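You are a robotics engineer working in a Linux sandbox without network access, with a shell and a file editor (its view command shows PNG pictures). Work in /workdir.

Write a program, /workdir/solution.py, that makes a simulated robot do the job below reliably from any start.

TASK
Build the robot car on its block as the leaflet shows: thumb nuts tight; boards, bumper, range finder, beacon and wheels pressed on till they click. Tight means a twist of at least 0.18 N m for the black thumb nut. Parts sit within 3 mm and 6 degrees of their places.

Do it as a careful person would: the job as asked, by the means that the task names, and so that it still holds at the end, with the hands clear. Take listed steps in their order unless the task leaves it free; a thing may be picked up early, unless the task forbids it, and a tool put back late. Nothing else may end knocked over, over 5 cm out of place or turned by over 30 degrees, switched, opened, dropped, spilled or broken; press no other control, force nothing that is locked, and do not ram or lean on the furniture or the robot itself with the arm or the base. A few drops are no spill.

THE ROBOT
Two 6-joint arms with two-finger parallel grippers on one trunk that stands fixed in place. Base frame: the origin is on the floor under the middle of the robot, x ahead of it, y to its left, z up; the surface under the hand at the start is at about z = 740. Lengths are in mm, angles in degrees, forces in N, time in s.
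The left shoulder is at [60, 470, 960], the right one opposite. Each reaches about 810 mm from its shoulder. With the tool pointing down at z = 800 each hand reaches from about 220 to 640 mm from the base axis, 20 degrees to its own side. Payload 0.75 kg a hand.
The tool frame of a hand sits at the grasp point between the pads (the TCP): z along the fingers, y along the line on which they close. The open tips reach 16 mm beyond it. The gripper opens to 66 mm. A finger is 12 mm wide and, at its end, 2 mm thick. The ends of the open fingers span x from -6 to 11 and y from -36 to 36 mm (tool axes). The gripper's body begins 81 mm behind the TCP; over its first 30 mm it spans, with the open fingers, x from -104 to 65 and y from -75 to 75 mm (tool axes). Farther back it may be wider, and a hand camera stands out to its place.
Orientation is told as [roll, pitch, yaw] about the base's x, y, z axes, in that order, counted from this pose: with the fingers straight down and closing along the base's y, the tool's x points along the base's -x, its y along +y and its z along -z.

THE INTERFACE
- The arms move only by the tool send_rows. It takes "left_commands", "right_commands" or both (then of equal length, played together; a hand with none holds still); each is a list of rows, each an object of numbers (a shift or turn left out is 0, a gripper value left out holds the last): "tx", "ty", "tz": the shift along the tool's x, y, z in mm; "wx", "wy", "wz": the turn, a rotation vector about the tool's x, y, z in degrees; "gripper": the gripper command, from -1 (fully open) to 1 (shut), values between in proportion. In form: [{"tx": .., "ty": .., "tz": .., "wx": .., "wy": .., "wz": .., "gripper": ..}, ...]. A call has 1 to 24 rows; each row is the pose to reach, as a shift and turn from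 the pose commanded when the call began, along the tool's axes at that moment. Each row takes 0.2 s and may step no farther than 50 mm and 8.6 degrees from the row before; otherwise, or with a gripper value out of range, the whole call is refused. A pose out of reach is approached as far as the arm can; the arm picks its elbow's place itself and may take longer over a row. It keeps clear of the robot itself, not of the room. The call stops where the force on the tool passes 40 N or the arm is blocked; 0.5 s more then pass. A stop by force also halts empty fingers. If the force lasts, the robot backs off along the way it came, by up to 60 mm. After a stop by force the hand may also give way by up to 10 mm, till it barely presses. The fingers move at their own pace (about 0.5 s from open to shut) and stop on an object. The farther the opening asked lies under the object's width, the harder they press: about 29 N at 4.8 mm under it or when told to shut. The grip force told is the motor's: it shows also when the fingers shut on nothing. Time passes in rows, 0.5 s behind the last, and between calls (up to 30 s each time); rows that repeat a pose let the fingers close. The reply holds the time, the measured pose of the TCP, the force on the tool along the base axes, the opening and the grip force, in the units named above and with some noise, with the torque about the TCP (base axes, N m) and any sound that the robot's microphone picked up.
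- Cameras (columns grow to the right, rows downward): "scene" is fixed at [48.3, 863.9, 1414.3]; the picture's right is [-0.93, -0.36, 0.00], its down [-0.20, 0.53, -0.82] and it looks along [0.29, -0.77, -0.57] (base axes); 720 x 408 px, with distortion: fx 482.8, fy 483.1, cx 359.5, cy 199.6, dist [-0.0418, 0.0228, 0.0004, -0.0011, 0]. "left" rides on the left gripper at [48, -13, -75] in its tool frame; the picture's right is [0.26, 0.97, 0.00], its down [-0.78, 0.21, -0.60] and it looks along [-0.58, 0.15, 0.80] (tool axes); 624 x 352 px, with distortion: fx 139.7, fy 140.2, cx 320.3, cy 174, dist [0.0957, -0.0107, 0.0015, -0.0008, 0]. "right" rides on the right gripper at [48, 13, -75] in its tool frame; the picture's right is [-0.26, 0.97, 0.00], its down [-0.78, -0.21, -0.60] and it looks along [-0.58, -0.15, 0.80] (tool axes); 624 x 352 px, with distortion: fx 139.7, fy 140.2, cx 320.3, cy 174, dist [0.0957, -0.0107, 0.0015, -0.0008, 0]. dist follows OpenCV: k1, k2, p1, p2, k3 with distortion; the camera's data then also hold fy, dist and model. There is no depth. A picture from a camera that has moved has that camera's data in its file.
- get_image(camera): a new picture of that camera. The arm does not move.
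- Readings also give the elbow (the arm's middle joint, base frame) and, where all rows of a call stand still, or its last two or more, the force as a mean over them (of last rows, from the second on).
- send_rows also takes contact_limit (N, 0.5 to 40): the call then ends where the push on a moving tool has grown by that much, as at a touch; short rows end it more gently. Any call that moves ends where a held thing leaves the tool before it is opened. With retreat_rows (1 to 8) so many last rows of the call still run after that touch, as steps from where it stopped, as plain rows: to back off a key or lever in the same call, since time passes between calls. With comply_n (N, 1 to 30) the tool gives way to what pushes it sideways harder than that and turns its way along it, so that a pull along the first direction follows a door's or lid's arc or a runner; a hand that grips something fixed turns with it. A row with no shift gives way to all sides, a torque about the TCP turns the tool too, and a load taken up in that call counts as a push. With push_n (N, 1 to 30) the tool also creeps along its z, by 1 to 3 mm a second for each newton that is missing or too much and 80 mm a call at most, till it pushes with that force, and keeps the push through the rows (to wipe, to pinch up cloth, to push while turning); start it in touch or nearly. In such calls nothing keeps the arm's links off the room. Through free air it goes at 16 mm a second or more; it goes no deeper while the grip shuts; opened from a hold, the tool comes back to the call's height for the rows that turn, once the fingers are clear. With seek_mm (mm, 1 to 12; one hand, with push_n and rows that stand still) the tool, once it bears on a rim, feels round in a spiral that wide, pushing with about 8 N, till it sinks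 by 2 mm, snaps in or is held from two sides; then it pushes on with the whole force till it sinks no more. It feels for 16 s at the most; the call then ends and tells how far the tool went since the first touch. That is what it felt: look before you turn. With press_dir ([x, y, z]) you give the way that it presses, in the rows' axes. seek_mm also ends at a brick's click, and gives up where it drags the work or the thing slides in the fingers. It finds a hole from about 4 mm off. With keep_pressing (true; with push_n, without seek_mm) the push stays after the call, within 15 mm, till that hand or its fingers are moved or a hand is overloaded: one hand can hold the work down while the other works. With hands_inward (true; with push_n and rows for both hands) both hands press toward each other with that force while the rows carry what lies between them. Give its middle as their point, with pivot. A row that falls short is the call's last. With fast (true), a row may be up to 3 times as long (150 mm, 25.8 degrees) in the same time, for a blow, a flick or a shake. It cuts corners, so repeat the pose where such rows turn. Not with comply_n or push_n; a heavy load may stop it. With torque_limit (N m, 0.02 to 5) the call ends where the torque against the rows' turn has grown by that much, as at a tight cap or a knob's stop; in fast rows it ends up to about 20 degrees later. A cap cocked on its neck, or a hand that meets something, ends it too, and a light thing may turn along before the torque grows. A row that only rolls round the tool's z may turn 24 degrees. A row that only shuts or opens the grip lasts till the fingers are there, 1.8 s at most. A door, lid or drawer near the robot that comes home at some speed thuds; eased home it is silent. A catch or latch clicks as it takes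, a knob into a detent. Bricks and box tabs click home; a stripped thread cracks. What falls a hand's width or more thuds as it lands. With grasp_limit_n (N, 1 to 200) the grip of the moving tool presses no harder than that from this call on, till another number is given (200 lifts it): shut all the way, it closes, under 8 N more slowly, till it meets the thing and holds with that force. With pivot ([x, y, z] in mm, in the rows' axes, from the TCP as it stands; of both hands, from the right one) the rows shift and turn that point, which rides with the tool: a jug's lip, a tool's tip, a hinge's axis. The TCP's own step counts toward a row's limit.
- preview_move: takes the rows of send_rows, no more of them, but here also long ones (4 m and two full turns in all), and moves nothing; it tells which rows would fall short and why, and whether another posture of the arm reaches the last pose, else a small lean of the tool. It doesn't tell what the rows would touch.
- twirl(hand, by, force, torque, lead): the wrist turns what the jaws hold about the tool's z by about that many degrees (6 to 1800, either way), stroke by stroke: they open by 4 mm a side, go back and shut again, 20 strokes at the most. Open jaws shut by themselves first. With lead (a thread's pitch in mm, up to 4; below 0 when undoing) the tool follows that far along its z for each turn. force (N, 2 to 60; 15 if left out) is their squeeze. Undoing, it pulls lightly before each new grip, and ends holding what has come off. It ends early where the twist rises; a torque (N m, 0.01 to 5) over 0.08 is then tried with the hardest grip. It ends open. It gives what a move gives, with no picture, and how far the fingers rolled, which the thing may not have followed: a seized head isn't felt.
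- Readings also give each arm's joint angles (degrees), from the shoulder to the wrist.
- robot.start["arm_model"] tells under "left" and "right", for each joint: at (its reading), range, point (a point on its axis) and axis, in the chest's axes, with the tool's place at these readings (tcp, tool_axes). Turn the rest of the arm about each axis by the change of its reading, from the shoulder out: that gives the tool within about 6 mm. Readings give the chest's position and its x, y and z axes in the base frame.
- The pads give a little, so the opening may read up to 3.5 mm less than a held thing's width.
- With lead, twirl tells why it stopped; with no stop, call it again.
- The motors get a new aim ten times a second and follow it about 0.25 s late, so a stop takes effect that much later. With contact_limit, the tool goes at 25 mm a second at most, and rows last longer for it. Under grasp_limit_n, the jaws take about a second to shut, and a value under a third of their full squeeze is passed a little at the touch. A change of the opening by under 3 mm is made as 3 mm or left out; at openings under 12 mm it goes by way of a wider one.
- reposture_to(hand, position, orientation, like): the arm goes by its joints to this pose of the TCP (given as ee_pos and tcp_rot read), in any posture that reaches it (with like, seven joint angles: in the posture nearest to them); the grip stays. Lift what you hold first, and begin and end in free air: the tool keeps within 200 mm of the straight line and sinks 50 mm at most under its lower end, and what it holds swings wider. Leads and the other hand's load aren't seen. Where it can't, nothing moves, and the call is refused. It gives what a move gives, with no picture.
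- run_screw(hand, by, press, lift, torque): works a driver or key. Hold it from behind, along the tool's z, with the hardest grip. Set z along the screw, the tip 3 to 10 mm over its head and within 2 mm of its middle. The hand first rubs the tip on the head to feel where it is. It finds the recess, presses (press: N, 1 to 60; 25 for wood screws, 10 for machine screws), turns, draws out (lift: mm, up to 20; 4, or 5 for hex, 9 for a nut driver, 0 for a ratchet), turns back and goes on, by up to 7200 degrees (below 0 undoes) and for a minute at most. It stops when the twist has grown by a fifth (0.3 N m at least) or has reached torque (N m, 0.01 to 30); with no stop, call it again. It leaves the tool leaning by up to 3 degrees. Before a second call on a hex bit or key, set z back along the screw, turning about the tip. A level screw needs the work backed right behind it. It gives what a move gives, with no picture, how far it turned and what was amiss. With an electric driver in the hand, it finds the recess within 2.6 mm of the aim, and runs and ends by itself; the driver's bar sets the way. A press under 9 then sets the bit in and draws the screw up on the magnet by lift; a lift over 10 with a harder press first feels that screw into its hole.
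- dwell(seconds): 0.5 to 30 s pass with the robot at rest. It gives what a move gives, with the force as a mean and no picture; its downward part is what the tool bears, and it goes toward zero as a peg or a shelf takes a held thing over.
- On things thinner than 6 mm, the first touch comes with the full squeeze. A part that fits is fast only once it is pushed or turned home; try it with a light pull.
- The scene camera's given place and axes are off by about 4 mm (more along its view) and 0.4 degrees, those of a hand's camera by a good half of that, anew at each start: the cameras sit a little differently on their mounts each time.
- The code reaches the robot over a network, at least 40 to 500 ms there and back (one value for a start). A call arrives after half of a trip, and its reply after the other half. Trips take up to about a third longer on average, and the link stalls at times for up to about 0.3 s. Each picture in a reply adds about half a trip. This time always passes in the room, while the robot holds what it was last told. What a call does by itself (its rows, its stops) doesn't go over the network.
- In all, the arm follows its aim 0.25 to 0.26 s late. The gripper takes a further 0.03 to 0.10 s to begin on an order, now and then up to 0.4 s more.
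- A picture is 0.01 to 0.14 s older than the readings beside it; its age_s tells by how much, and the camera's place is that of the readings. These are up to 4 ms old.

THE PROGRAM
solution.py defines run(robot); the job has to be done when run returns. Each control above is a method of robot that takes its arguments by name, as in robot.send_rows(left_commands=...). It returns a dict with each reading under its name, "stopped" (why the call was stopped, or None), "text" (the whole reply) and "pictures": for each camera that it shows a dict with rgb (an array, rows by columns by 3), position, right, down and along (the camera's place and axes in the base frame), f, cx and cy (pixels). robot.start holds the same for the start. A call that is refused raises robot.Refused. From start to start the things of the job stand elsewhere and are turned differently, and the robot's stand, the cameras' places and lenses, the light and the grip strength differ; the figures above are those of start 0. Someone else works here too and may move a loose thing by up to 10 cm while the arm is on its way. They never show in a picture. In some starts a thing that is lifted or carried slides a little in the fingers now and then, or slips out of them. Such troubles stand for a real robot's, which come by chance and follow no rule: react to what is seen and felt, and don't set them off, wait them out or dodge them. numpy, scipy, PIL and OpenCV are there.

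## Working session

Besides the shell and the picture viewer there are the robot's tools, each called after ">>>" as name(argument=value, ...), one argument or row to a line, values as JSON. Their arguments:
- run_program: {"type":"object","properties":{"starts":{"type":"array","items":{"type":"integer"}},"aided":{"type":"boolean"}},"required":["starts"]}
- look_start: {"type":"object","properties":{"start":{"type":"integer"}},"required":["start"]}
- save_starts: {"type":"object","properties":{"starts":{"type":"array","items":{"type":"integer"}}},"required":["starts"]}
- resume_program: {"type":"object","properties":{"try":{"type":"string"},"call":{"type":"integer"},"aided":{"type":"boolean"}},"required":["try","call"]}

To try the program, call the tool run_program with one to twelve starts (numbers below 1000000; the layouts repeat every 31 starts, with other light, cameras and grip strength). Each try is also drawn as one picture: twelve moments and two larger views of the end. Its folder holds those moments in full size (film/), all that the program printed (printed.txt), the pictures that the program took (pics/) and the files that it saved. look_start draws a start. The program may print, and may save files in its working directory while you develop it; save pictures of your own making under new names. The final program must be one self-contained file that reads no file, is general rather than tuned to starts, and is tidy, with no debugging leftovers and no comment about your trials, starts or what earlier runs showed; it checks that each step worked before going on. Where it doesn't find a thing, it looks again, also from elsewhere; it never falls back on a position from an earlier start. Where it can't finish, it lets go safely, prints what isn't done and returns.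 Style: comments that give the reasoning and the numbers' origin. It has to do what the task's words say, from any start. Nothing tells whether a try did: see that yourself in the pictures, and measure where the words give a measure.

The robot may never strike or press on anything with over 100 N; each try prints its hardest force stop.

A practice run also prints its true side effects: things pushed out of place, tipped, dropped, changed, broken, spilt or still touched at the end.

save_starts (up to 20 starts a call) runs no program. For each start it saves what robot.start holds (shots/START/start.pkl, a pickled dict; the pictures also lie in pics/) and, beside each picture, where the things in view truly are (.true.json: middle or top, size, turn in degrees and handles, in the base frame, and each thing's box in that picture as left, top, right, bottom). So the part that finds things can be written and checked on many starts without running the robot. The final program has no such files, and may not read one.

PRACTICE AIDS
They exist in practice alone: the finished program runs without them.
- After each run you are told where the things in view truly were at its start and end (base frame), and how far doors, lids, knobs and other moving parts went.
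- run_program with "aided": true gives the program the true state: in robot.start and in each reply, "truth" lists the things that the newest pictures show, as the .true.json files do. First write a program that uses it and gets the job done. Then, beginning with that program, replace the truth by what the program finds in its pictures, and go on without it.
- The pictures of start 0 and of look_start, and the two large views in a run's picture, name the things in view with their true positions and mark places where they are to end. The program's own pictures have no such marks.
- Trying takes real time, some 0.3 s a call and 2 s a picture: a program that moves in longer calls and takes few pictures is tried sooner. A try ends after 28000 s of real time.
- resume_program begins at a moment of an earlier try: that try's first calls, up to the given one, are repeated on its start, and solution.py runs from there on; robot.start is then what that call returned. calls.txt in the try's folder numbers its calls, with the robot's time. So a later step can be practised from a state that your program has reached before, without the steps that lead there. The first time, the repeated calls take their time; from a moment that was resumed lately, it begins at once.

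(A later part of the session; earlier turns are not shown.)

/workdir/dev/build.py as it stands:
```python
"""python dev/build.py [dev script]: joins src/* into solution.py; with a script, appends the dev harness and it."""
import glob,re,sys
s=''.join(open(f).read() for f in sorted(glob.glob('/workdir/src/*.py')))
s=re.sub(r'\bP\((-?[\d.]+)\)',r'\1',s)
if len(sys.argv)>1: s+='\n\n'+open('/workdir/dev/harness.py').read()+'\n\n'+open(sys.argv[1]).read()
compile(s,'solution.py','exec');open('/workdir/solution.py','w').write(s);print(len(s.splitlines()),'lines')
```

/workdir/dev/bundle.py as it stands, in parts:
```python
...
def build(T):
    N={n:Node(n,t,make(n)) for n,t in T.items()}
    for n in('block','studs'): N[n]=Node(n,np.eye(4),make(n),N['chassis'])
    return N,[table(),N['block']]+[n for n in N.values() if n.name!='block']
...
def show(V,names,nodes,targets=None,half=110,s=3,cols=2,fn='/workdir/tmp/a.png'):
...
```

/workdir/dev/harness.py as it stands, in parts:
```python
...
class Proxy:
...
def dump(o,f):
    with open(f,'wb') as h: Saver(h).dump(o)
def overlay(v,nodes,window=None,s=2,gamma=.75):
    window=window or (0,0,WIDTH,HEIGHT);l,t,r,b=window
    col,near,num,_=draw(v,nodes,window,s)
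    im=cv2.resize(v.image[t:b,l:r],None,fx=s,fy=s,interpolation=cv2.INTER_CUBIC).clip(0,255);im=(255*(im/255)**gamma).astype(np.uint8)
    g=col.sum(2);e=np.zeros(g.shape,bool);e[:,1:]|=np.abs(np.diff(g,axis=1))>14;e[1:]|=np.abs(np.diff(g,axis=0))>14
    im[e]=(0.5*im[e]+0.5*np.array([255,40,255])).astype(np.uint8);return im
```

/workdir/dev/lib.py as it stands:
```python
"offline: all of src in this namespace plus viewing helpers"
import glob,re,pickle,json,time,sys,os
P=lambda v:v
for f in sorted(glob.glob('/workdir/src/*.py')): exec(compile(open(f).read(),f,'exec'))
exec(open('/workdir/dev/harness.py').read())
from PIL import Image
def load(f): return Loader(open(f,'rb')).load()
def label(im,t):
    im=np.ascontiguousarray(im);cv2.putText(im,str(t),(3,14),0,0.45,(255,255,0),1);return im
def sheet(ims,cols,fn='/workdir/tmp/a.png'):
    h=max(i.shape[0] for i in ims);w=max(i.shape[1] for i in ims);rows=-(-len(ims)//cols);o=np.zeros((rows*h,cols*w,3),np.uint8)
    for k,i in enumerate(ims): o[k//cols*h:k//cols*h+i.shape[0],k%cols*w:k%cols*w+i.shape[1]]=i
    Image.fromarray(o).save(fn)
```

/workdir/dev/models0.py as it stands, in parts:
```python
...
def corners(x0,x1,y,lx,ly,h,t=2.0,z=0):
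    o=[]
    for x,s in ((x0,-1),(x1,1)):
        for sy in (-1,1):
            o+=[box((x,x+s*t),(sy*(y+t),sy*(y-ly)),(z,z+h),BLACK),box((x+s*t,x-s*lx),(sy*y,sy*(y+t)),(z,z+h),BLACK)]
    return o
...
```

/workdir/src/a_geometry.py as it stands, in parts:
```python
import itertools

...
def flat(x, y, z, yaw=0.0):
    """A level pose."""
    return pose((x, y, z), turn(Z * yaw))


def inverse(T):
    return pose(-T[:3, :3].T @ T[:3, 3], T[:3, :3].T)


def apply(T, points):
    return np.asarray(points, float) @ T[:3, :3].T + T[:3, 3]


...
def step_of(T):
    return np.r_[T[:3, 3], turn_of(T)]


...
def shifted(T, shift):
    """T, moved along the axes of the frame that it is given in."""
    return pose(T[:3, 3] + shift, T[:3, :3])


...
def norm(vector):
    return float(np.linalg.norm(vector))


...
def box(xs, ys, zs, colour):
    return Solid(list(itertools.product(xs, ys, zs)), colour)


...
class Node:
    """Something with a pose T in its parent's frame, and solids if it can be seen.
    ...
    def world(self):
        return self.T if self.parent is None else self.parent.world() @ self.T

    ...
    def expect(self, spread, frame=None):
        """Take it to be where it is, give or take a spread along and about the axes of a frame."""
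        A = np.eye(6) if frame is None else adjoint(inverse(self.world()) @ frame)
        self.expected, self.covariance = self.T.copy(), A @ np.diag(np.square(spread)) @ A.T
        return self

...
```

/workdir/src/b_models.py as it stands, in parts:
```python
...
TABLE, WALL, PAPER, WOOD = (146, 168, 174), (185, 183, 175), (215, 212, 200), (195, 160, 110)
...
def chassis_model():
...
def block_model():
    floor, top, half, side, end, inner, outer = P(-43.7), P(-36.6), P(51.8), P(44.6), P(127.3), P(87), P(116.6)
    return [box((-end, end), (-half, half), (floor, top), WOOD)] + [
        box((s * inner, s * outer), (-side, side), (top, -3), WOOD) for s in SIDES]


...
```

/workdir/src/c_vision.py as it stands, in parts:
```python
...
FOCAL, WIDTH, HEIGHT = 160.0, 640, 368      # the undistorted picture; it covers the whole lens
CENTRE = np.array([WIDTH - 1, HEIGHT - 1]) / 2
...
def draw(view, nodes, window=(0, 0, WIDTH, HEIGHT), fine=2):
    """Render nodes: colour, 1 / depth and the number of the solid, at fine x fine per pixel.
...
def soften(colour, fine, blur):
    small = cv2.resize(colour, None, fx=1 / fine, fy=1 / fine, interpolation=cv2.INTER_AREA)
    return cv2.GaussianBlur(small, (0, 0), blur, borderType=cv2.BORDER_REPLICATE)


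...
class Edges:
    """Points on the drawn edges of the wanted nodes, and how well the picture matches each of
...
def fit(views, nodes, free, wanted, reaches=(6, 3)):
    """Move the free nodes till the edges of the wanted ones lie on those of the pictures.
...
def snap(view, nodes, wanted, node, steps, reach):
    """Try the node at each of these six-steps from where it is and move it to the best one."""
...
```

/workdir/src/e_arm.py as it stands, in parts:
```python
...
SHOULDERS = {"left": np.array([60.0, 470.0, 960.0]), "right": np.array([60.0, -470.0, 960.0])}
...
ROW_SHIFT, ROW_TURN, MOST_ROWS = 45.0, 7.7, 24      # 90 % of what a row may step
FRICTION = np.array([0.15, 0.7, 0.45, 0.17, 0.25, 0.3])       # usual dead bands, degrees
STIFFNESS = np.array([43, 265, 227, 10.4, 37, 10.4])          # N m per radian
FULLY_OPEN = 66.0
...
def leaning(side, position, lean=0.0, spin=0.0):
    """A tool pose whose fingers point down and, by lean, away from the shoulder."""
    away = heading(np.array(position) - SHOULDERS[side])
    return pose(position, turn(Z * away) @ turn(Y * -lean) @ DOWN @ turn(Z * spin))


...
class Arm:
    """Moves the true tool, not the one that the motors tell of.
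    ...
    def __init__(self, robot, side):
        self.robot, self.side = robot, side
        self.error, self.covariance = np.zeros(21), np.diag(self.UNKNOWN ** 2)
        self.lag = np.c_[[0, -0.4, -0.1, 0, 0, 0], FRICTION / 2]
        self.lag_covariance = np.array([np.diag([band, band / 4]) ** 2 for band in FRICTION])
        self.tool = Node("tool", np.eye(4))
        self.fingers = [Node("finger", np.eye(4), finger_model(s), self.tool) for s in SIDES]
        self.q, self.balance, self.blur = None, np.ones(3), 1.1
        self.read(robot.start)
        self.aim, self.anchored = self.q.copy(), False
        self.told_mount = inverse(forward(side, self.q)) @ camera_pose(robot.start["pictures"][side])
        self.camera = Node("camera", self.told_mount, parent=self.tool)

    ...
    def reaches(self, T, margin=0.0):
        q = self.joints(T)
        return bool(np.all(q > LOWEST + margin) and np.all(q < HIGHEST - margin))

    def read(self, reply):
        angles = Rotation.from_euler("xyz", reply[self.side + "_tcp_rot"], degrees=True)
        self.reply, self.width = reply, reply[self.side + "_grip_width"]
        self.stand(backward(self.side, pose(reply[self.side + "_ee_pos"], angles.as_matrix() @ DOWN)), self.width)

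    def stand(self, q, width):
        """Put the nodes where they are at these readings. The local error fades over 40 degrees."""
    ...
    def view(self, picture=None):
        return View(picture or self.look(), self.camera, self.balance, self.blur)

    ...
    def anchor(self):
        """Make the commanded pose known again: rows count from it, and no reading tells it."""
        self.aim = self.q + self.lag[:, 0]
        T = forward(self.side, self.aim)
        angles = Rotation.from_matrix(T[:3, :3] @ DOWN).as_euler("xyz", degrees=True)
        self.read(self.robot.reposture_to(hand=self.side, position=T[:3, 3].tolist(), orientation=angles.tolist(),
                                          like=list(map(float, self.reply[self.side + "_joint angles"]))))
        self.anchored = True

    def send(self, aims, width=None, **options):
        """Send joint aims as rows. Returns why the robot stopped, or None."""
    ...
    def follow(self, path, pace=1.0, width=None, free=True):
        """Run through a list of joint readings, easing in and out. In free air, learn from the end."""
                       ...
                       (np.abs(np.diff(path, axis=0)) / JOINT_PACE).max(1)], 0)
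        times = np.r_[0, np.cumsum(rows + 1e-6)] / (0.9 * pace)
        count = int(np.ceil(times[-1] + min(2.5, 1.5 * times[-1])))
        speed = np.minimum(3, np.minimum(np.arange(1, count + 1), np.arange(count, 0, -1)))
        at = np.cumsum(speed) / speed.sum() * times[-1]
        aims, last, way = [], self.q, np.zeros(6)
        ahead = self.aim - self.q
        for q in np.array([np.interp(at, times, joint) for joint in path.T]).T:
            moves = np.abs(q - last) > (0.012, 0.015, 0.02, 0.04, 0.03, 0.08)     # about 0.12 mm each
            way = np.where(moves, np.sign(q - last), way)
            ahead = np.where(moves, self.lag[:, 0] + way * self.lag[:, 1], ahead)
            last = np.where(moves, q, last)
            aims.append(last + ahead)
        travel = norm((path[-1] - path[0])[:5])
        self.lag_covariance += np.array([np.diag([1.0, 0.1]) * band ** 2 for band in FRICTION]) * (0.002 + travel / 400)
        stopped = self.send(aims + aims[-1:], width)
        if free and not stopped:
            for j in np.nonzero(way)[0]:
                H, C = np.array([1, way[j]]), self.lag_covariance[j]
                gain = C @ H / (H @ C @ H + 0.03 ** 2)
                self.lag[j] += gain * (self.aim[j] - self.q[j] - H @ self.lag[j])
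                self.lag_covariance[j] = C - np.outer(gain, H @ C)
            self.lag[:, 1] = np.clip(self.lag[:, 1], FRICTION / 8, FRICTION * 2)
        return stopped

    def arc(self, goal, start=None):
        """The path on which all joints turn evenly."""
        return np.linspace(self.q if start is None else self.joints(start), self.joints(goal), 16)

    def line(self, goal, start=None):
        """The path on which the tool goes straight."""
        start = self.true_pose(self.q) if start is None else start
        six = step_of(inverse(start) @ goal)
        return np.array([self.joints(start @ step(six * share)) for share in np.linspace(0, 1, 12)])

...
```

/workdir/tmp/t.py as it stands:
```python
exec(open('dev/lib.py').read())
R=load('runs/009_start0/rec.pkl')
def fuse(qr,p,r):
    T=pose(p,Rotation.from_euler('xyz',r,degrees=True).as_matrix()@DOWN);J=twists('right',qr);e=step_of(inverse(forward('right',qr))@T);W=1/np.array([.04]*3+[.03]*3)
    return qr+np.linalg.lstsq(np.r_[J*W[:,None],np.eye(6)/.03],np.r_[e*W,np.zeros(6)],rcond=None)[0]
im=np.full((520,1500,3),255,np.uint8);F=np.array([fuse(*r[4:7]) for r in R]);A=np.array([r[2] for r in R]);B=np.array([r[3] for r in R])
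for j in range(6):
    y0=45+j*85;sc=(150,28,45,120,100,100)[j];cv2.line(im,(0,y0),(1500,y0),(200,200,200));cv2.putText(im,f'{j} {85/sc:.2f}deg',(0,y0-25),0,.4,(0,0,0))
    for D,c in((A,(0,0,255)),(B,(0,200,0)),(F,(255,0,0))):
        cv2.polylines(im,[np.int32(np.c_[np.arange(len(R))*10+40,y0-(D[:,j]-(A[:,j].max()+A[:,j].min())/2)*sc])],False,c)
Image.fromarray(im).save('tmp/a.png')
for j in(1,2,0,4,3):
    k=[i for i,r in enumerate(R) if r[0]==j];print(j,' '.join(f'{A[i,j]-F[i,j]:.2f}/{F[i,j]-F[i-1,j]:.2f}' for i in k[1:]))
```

View /workdir/tmp/a.png

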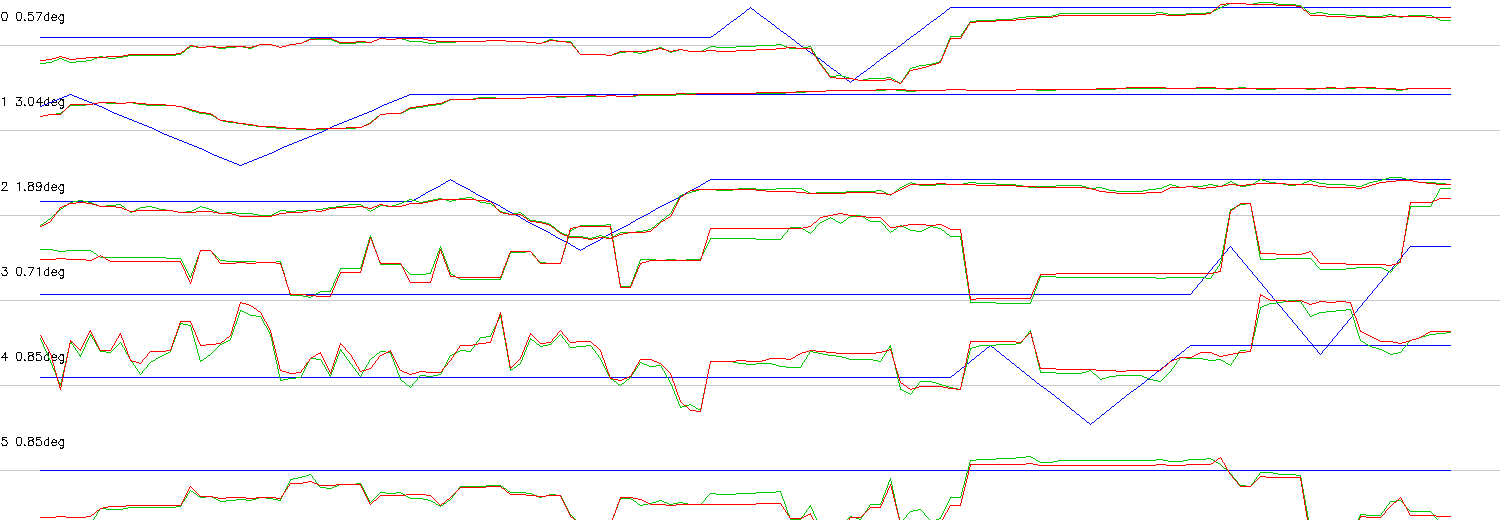

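```bash
cd /workdir; cat > tmp/x2.py <<'E'
def run(robot):
    robot=Proxy(robot);a=Arm(robot,'right');rec=[]
    G=leaning('right',(440,-70,880),20,0);a.follow(a.arc(shifted(G,(0,0,60))));a.follow(a.line(G));q0=a.aim.copy()
    def go(q,rows=2,tag=''):
        k=np.zeros(6);k[1]=-.6*np.sign(q[1]-a.q[1]+.3)
        a.send([q+k]+[q]*rows);r=a.reply;rec.append((tag,r['time'],q.copy(),a.q.copy(),np.delete(r['right_joint angles'],2),np.array(r['right_ee_pos']),np.array(r['right_tcp_rot']),np.array(r['right_contact_force'])))
    for j,st,n in((1,.15,14),(2,.12,10),(0,.05,7),(4,.08,7),(3,.1,6)):
        q=a.aim.copy()
        for d in [1]*4+[-1]*(n+3)+[1]*(n+3):
            q[j]+=d*st;go(q,2,j)
    for k in range(4): go(q,10,9)
    dump(rec,'rec.pkl')
E
python dev/build.py tmp/x2.py; sed -i 's/009_start0/010_start0/' tmp/t.py
```

```text
891 lines
```

>>> run_program(
  starts=[0],
  aided=true,
)

```text
start 0: the program ran to its end; ended at 241 s after 144 calls; force stops 0; side effects: none; picture: runs/010_start0/film.png
truly, at the start (base frame, mm): drive motor middle [639.0, 153.0, 751.0], turned 177.0 degrees; drive motor middle [642.0, -96.0, 751.0], turned 15.0 degrees; motor clamp middle [462.0, 391.0, 749.0], turned 33.0 degrees; cell pack middle [495.0, 210.0, 755.0], turned -124.0 degrees; short spacer middle [257.0, 252.0, 746.0], turned 70.0 degrees; long spacer middle [313.0, 29.0, 760.0], turned 120.0 degrees; car deck middle [513.0, -357.0, 771.0], turned -94.0 degrees; purple battery middle [457.0, 310.0, 763.0], turned -150.0 degrees; kit wheel middle [622.0, 246.0, 773.0], turned 86.0 degrees; kit wheel middle [579.0, -195.0, 773.0], turned 79.0 degrees; driver board middle [492.0, 471.0, 755.0], turned -84.0 degrees; bumper middle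 [604.0, 332.0, 750.0], turned 68.0 degrees; black thumb nut middle [251.0, -74.0, 747.0], turned -42.0 degrees; black thumb nut middle [498.0, -39.0, 747.0], turned 72.0 degrees; kit breadboard middle [478.0, -126.0, 745.0], turned -87.0 degrees; controller board middle [468.0, -232.0, 750.0], turned -30.0 degrees
truly, at the end (base frame, mm): drive motor middle [639.0, 153.0, 751.0], turned 177.0 degrees; drive motor middle [642.0, -96.0, 751.0], turned 15.0 degrees; motor clamp middle [462.0, 391.0, 749.0], turned 33.0 degrees; cell pack middle [495.0, 210.0, 755.0], turned -124.0 degrees; short spacer middle [257.0, 252.0, 746.0], turned 70.0 degrees; long spacer middle [313.0, 29.0, 760.0], turned 120.0 degrees; car deck middle [513.0, -357.0, 771.0], turned -94.0 degrees; purple battery middle [457.0, 310.0, 763.0], turned -150.0 degrees; kit wheel middle [622.0, 246.0, 773.0], turned 86.0 degrees; kit wheel middle [579.0, -195.0, 773.0], turned 79.0 degrees; driver board middle [492.0, 471.0, 755.0], turned -84.0 degrees; bumper middle [604.0, 332.0, 750.0], turned 68.0 degrees; black thumb nut middle [251.0, -74.0, 747.0], turned -42.0 degrees; black thumb nut middle [498.0, -39.0, 747.0], turned 72.0 degrees; kit breadboard middle [478.0, -126.0, 745.0], turned -87.0 degrees; controller board middle [468.0, -232.0, 750.0], turned -30.0 degrees
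```

```bash
cd /workdir; python tmp/t.py >/dev/null
```

```text
(no output)
```

View /workdir/tmp/a.png

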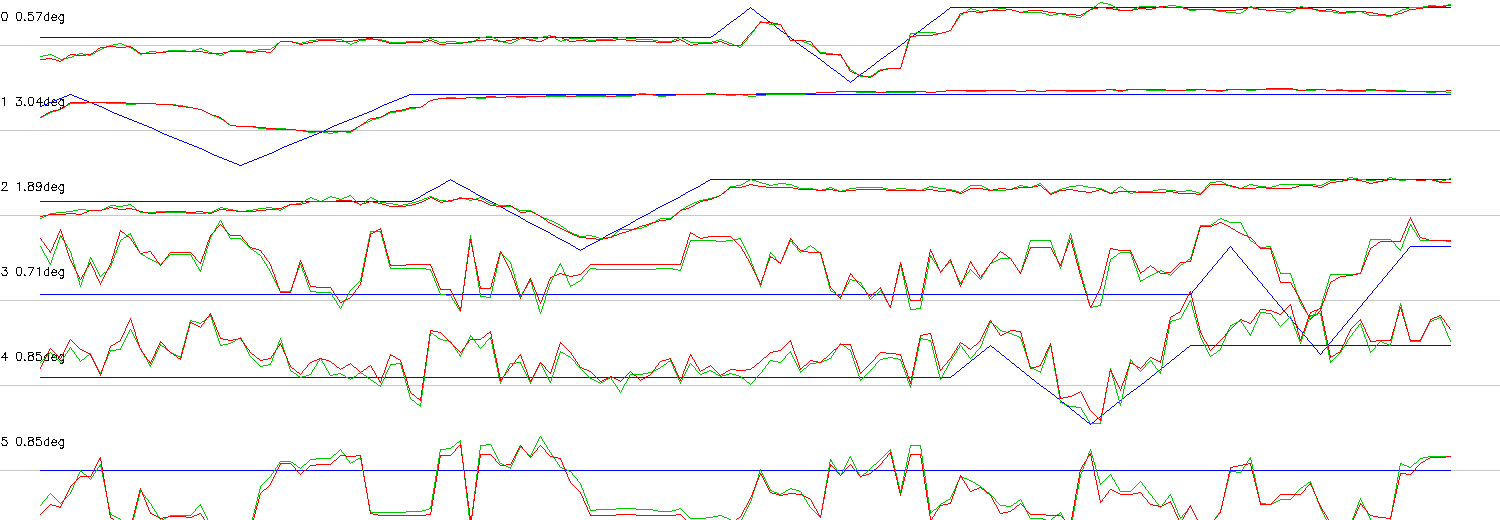

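```bash
cd /workdir
python - <<'E'
s=open('src/e_arm.py').read()
s=s.replace('''FRICTION = np.array([0.15, 0.7, 0.45, 0.17, 0.25, 0.3])       # usual dead bands, degrees
''','''FRICTION = np.array([0.15, 1.1, 0.5, 0.2, 0.25, 0.3])         # usual dead bands, degrees
SCATTER = np.array([0.05, 0.08, 0.08, 0.15, 0.13, 0.2])       # of where a joint comes to rest
''')
s=s.replace("np.c_[[0, -0.4, -0.1, 0, 0, 0], FRICTION / 2]","np.c_[[0, -0.7, -0.25, 0, 0, 0], FRICTION / 2]")
s=s.replace("np.diag([band, band / 4]) ** 2","np.diag([band / 2, band / 4]) ** 2")
s=s.replace('''        self.aim = self.q + self.lag[:, 0]
''','''        self.aim = self.q.copy()
''')
s=s.replace("moves = np.abs(q - last) > (0.012, 0.015, 0.02, 0.04, 0.03, 0.08)     # about 0.12 mm each","moves = np.abs(q - last) > SCATTER / 2")
s=s.replace("(H @ C @ H + 0.03 ** 2)","(H @ C @ H + SCATTER[j] ** 2)")
s=s.replace("np.diag([1.0, 0.1]) * band ** 2 for band in FRICTION]) * (0.002 + travel / 400)","np.diag([1.0, 0.15]) * band ** 2 for band in FRICTION]) * (0.0005 + travel / 800)")
open('src/e_arm.py','w').write(s)
E
cat > tmp/t.py <<'E'
exec(open('dev/lib.py').read())
S=load('runs/008_start0/survey.pkl')
sheet([label(cv2.resize(p['rgb'],(468,264),interpolation=cv2.INTER_AREA),f'{s}{k%9}') for k,(s,q,w,p) in enumerate(S['shots'])][:16],4)
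print(S['shots'][0][3].keys(),S['shots'][0][3]['position'],S['shots'][0][3]['right'])
E
python tmp/t.py
```

```text
dict_keys(['position', 'right', 'down', 'along', 'f', 'cx', 'cy', 'fy', 'dist', 'model', 'age_s', 'rgb']) [ 381.4 -113.6  949.7] [-0.54  0.84  0.08]
```

View /workdir/tmp/a.png

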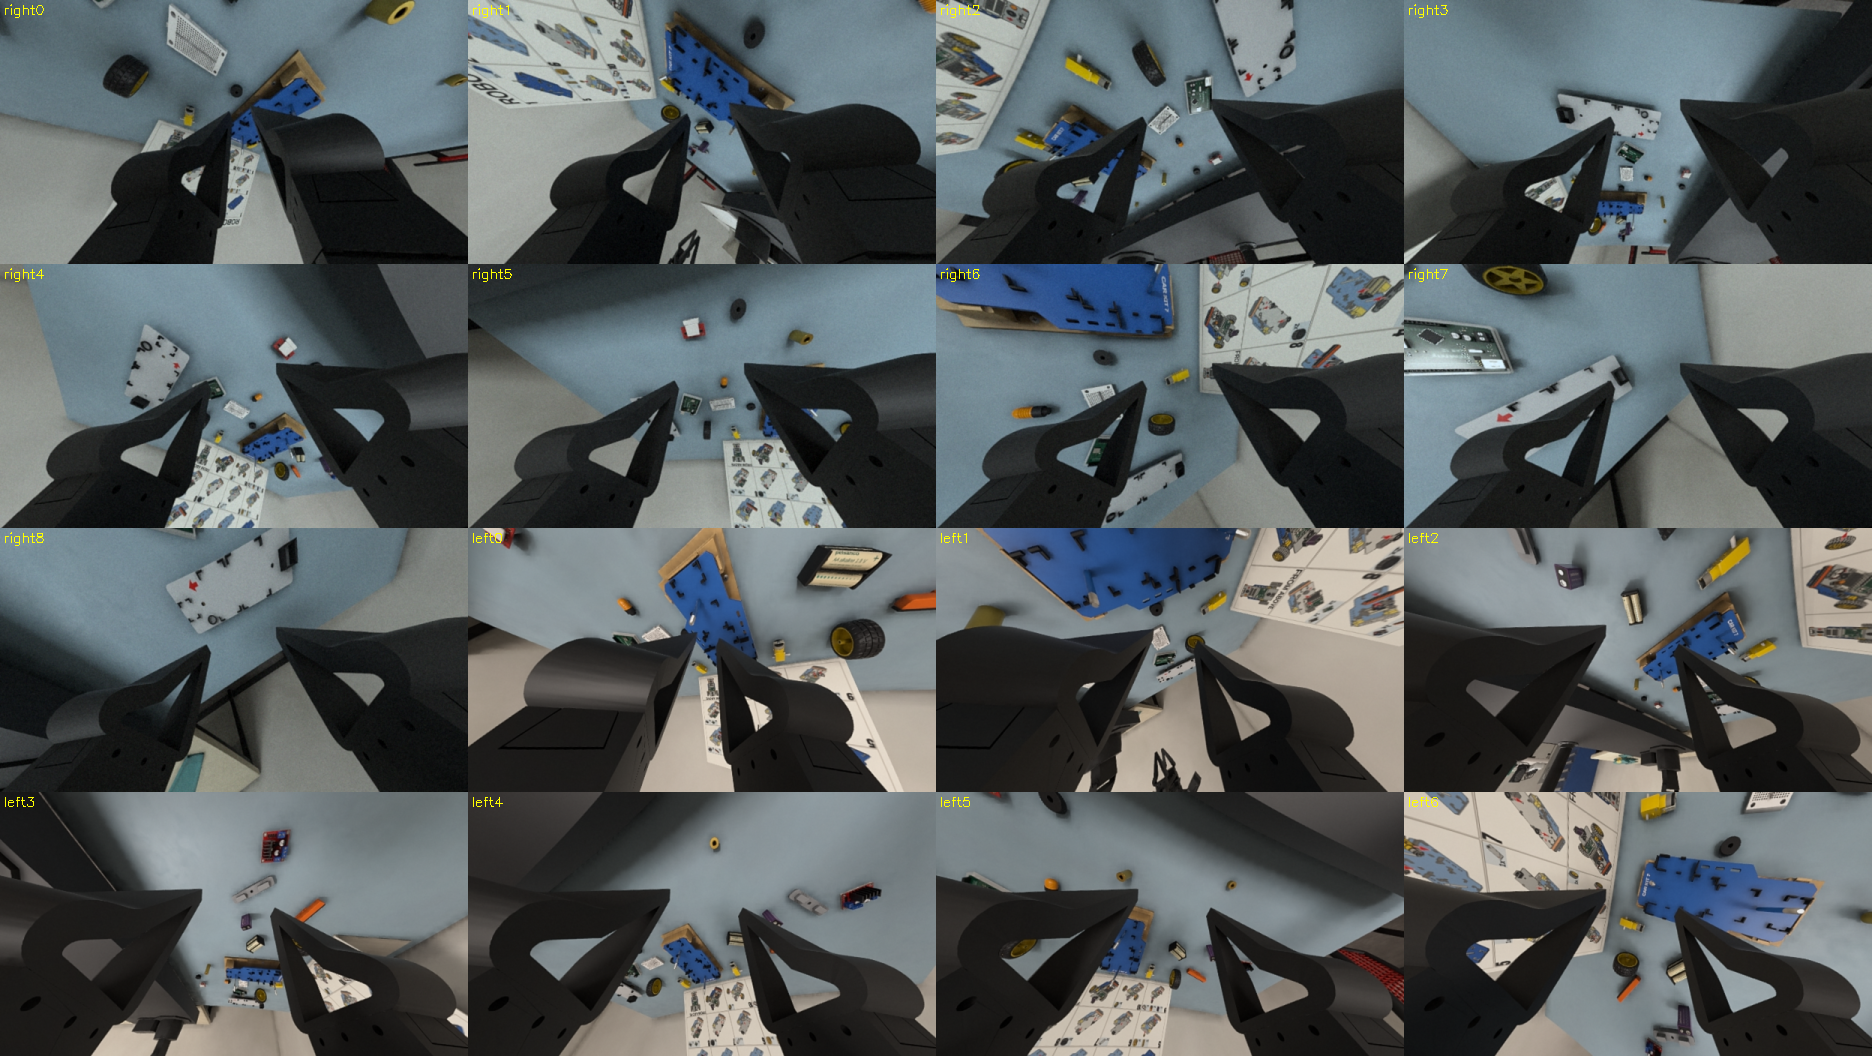

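```bash
cd /workdir; cat > src/d_search.py <<'E'


# ----------------------------------------------------------------------------------------------
# Searching: where would a model explain colours in the pictures that nothing known explains?
# ----------------------------------------------------------------------------------------------

FARTHEST = 480.0        # mm from a camera; beyond it a small part covers too few pixels


def tones(colour):
    """Brightness and two hues on a log scale, so that shade changes only the first."""
    c = np.log(np.maximum(colour, 0) + np.float32(12))
    return np.stack([(c[..., 0] + c[..., 1] + c[..., 2]) / 3, c[..., 0] - c[..., 1], c[..., 2] - c[..., 1]], -1)


def unlike(seen, model):
    """From 0 for the same tone toward 1. Strong hues vary more, and so may be farther off."""
    d, hue = seen - model, 0.04 + 0.22 * np.hypot(model[..., 1], model[..., 2])
    far = (d[..., 0] / 0.3) ** 2 + (d[..., 1] ** 2 + d[..., 2] ** 2) / hue ** 2
    return far / (far + 4)


def surface(solids, count):
    """About count points spread evenly over the outside: places, normals, colours, area of each."""
    triangles, normals, colours = [], [], []
    for solid in solids:
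        hull = ConvexHull(solid.corners)
        triangles.append(solid.corners[hull.simplices])
        normals.append(hull.equations[:, :3])
        colours += [solid.colour] * len(hull.simplices)
    triangles, normals, colours = np.vstack(triangles), np.vstack(normals), np.array(colours)
    areas = np.linalg.norm(np.cross(*(triangles[:, 1:] - triangles[:, :1]).swapaxes(0, 1)), axis=1) / 2
    n = np.arange(4 * count) + 0.5
    which = np.searchsorted(np.cumsum(areas), n / len(n) * areas.sum())
    a, b = np.sqrt(n * 0.7548777 % 1), n * 0.5698403 % 1              # a low-discrepancy sequence
    points = np.einsum("nk,nkd->nd", np.c_[1 - a, a * (1 - b), a * b], triangles[which])
    outside = np.nonzero(distance(solids, points + 0.02 * normals[which]) > 0)[0]
    keep = outside[np.linspace(0, len(outside) - 1, min(count, len(outside))).astype(int)]
    return points[keep], normals[which[keep]], colours[which[keep]], areas.sum() * len(outside) / len(n) / len(keep)


def distance(solids, points):
    """How far each point is outside the solids at least; below 0 inside."""
    return np.min([(points @ s.normals.T - s.offsets).max(-1) for s in solids], 0)


class Evidence:
    """A view whose camera stays where it was, and how badly known things explain each pixel."""

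    def __init__(self, view, known, hand):
        hidden = draw(view, hand, fine=1)[1] > 0
        self.view = copy.copy(view)
        self.view.camera = Node("camera", view.camera.world())
        self.view.usable = view.usable & (cv2.dilate(hidden.astype(np.uint8), np.ones((9, 9))) == 0)
        self.tones = tones(cv2.GaussianBlur(view.image, (0, 0), 0.7))
        self.unexplained, self.nearness = np.zeros((2, HEIGHT, WIDTH), np.float32)
        self.explain(known)

    def explain(self, known, window=(0, 0, WIDTH, HEIGHT)):
        left, top, right, bottom = window
        if right > left and bottom > top:
            colour, nearness = draw(self.view, known, window, 1)[:2]
            there = np.s_[top:bottom, left:right]
            self.unexplained[there] = unlike(self.tones[there], tones(soften(colour, 1, self.view.blur)))
            self.nearness[there] = np.where(self.view.usable[there], nearness, np.inf)

    def pixels(self, points):
        """For points in the camera's frame: their pixels' flat indices, and whether they show."""
        depth = np.maximum(points[..., 2], 1)
        u = (points[..., 0] / depth * FOCAL + (CENTRE[0] + 0.5)).clip(0, WIDTH - 1).astype(np.int32)
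        v = (points[..., 1] / depth * FOCAL + (CENTRE[1] + 0.5)).clip(0, HEIGHT - 1).astype(np.int32)
        index = v * WIDTH + u
        return index, (self.nearness.take(index) * (depth - 8) < 1) & (depth > 20)


def oddness(evidence, points):
    """How unexplained each point looks on the whole, over the pictures that show it."""
    total, weight = np.zeros((2, len(points)))
    for e in evidence:
        p = apply(inverse(e.view.camera.T), points)
        index, shows = e.pixels(p)
        away = np.linalg.norm(p, axis=1)
        w = shows * (away < FARTHEST) / away ** 2
        total, weight = total + w * e.unexplained.take(index), weight + w
    return total / (weight + 1e-9)


def scores(evidence, skin, poses, shifts):
    """For each pose and shift of a thing, how much better it explains its pixels (-1 to 1)."""
    points, normals, colours, area = skin
    palette, colour_of = np.unique(colours, axis=0, return_inverse=True)
    total, weight = np.zeros((2, len(poses), len(shifts)), np.float32)
    for e in evidence:
        eye = inverse(e.view.camera.T)
        moved = np.float32(shifts @ eye[:3, :3].T)
        centres = moved + apply(eye @ poses[0], points.mean(0))
        away = np.linalg.norm(centres, axis=1)
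        near = np.nonzero((away < FARTHEST) & (centres[:, 2] > 0.2 * away))[0]
        if not len(near):
            continue
        toward = np.float32(-centres[near] / away[near, None] ** 3 * area * FOCAL ** 2)
        seen, unexplained = e.tones.reshape(-1, 3), e.unexplained.ravel()
        gains = np.concatenate([unexplained - unlike(seen, tone) for tone in tones(np.float32(0.88 * palette))])
        for k, T in enumerate(poses):
            up = normals @ T[2, :3] > -0.5
            M = eye @ T
            index, shows = e.pixels(moved[near, None] + np.float32(apply(M, points[up])))
            w = np.maximum(toward @ np.float32(M[:3, :3] @ normals[up].T), 0) * shows
            total[k, near] += (w * gains.take(index + colour_of.ravel()[up] * len(seen))).sum(1)
            weight[k, near] += w.sum(1)
    return total / (weight + area * len(points) * 0.03)      # a glimpse of a corner counts for little


def lattice(xs, ys, pitch):
    return np.array(list(itertools.product(np.arange(xs[0], xs[1] + 0.1, pitch),
                                           np.arange(ys[0], ys[1] + 0.1, pitch), [0.0])))


def search(evidence, skin, rests, yaws, shifts):
    """The best of these resting poses, turns and shifts, then of finer steps round it."""
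    middle = apply(rests[0], skin[0].mean(0))
    shifts = shifts[oddness(evidence, shifts + middle) > 0.4]
    if not len(shifts):
        return -1.0, None
    poses = [flat(0, 0, 0, yaw) @ rest for rest in rests for yaw in yaws]
    for _ in range(2):
        table = scores(evidence, skin, [shifted(T, shifts[0]) for T in poses], shifts - shifts[0])
        k, n = np.unravel_index(table.argmax(), table.shape)
        best, score = shifted(poses[k], shifts[n]), float(table[k, n])
        poses = [flat(0, 0, 0, yaw) @ poses[k] for yaw in ((-9, -6, -3, 0, 3, 6, 9) if len(yaws) > 1 else (0,))]
        shifts = shifts[n] + lattice((-6, 6), (-6, 6), 1.5)
    return score, best
E
sed -i 's/^import itertools/import copy\nimport itertools/' src/a_geometry.py
cat > tmp/t1.py <<'E'
exec(open('dev/lib.py').read())
S=load(sys.argv[1]+'/survey.pkl')
class R: start=S['start']
arms={s:Arm(R,s) for s in SHOULDERS}
table=Node('table',np.eye(4),[box((150,1000),(-900,900),(700,740),TABLE)])
chassis=Node('chassis',flat(515,0,783.8),chassis_model());block=Node('block',np.eye(4),block_model(),chassis)
EV=[];first=True;ims=[]
for side in('right','left'):
    a=arms[side];shots=[x for x in S['shots'] if x[0]==side];t0=time.time();px=[]
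    for _,q,w,p in shots:
        a.stand(q,w);e=Evidence(a.view(p),[table],a.fingers);i,sh=e.pixels(apply(inverse(a.camera.world()),lattice((280,640),(-480,480),10)+(0,0,740)));px.append(e.view.image.reshape(-1,3)[i[sh]])
    a.balance=TABLE/np.median(np.vstack(px),0);print(side,a.balance,time.time()-t0)
    V=[a.view(p) for _,q,w,p in shots if w>65];a.stand(q,66)
    a.camera.expect([4,4,6,.05,.05,.05]);g=np.array(list(itertools.product(range(-6,7,2),range(-6,7,2),range(-12,13,2),[0],[0],[0])),float)
    print(snap(V[0],a.fingers,a.fingers,a.camera,g,24),step_of(inverse(a.told_mount)@a.camera.T))
    print(fit(V[:4],a.fingers,[a.camera],a.fingers,(8,5,3)).values(),step_of(inverse(a.told_mount)@a.camera.T),time.time()-t0)
    _,q,w,p=shots[0];a.stand(q,w);ims.append(overlay(a.view(p),a.fingers,(60,60,580,368),1))
    ev=[]
    for _,q,w,p in shots[:2]+shots[6:7]:
        a.stand(q,w);ev.append(Evidence(a.view(p),[table],a.fingers))
    for k,(_,q,w,p) in enumerate(shots[:2]+shots[6:7]):
        sc,T=search(ev[k:k+1],surface(chassis.solids,300),[flat(0,0,783.8)],range(-12,13,6),lattice((450,600),(-130,130),6));print(sc,step_of(T),time.time()-t0)
    ims.append(cv2.cvtColor((ev[2].unexplained*ev[2].view.usable*255).astype(np.uint8),cv2.COLOR_GRAY2RGB)[:308,60:580])
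sheet(ims,2)
E
python tmp/t1.py runs/008_start0
```

```text
right [1.32 1.28 1.23] 0.19786834716796875
0.24147950112819672 [0. 0. 0. 0. 0. 0.]
dict_values([(np.float64(0.545132261250655), 1132), (np.float64(0.3579506317560521), 1356)]) [-0.76  0.2  -1.02 -0.04 -0.05 -0.04] 0.6050004959106445
0.4923507562066244 [522.   41.  783.8   0.    0.  -21. ] 0.696235179901123
0.6466407567093121 [487.5  56.  783.8   0.    0.  -12. ] 0.7268352508544922
0.6487531923610655 [499.5  68.  783.8   0.    0.   -6. ] 0.7536706924438477
left [1.15 1.24 1.25] 0.16488909721374512
0.23026956617832184 [ 2. -0.  2.  0.  0.  0.]
dict_values([(np.float64(0.27839701596777855), 1384), (np.float64(0.528497045108849), 1096)]) [ 1.65 -1.07  4.31 -0.12  0.02  0.02] 0.5548102855682373
0.522295265393295 [451.5  45.5 783.8   0.    0.  -12. ] 0.6429746150970459
0.5700940422962066 [519.   50.  783.8   0.    0.    0. ] 0.6696999073028564
0.6227555796862677 [522.   54.5 783.8   0.    0.  -12. ] 0.6972298622131348
```

View /workdir/tmp/a.png

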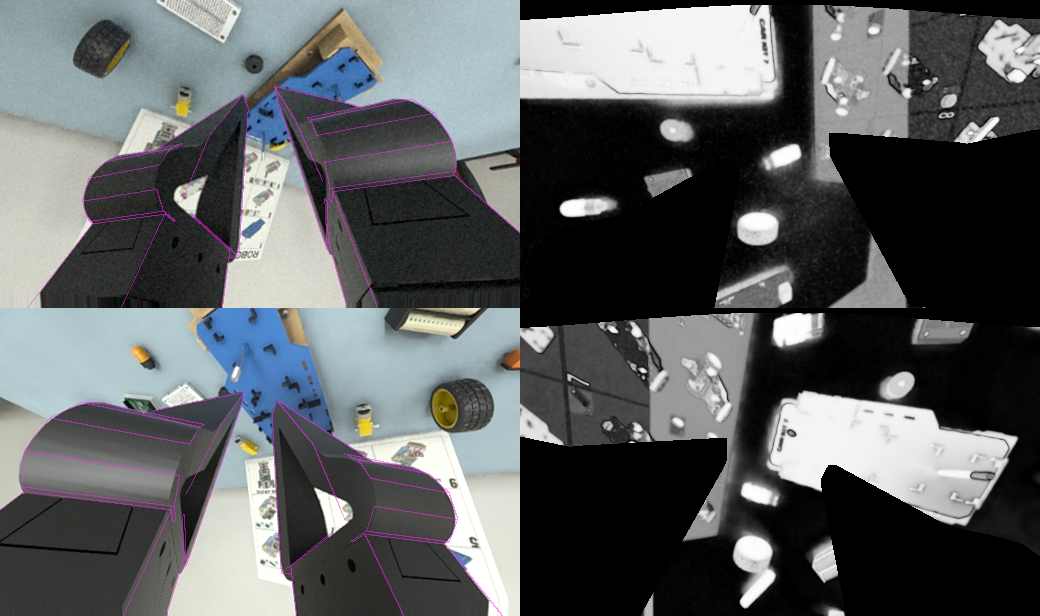

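```bash
cd /workdir; cat > tmp/t.py <<'E'
exec(open('dev/lib.py').read())
S=load('runs/008_start0/survey.pkl')
class R: start=S['start']
a=Arm(R,'right');p=S['shots'][2][3];a.stand(a.q,66);e=Evidence(a.view(p),[],a.fingers);U=cv2.erode(e.view.usable.astype(np.uint8),np.ones((15,15)))>0
pts=lattice((-113,113),(-55,55),11);res=[]
for x,y,z,l,sp in itertools.product(range(380,580,30),range(-220,0,30),(930,970,1010),(10,20,30,40),range(-165,166,15)):
    T=leaning('right',(x,y,z),l,sp)
    if not a.reaches(T,5): continue
    eye=inverse(T@a.camera.T);f=[];d=[]
    for c in((505,-67),(555,-67),(505,67),(555,67)):
        P_=apply(eye,pts+(*c,784));i,sh=e.pixels(P_);f.append((U.take(i)&(P_[:,2]>20)).mean());d.append(np.linalg.norm(P_,axis=1).mean())
    res.append((min(f)+np.mean(f)-max(d)/800,x,y,z,l,sp,*np.round(f,2),round(max(d))))
for r in sorted(res)[::-1][:8]: print(np.array(r))
# blur
for s in SHOULDERS:
    a=Arm(R,s);a.balance=np.array([1.25]*3);sh=[x for x in S['shots'] if x[0]==s];a.stand(sh[4][1],66);a.camera.expect([4,4,6,.05,.05,.05]);fit([a.view(sh[4][3])],a.fingers,[a.camera],a.fingers,(14,10,6,3));print(step_of(inverse(a.told_mount)@a.camera.T));o=[]
    for b in(.5,.7,.9,1.1,1.4,1.8,2.2):
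        a.blur=b;E_=Edges(a.view(sh[4][3]),a.fingers,a.fingers,2);c=np.sort(E_.correlation.max(1));o.append(1000*(1-c[-len(c)//3:].mean()))
    print(s,np.array(o))
E
python tmp/t.py
```

```text
[   1.47  380.   -100.    970.     30.    -45.      0.98    1.      0.99    0.97  393.  ]
[   1.47  440.   -100.   1010.     20.    -75.      0.98    0.98    0.98    0.99  393.  ]
[   1.46  410.   -130.    970.     30.    -75.      0.97    0.99    1.      0.99  396.  ]
[   1.46  380.   -130.   1010.     30.    -60.      1.      1.      1.      1.    434.  ]
[   1.45  380.   -100.   1010.     30.      0.      0.98    0.99    1.      1.    420.  ]
[   1.45  380.   -130.    970.     30.    -60.      1.      1.      0.97    0.98  410.  ]
[   1.45  410.   -130.   1010.     30.    -75.      0.98    0.98    0.99    1.    421.  ]
[   1.44  410.   -100.    970.     30.    -60.      0.97    0.95    0.95    1.    378.  ]
[ 1.69 -1.06  4.42 -0.06  0.04  0.05]
left [ 5.11  5.14  7.53 10.76 15.57 20.03 25.89]
[-0.75  0.23 -1.03 -0.02 -0.03 -0.02]
right [ 6.38  5.42  7.81 10.74 15.38 20.7  25.71]
```

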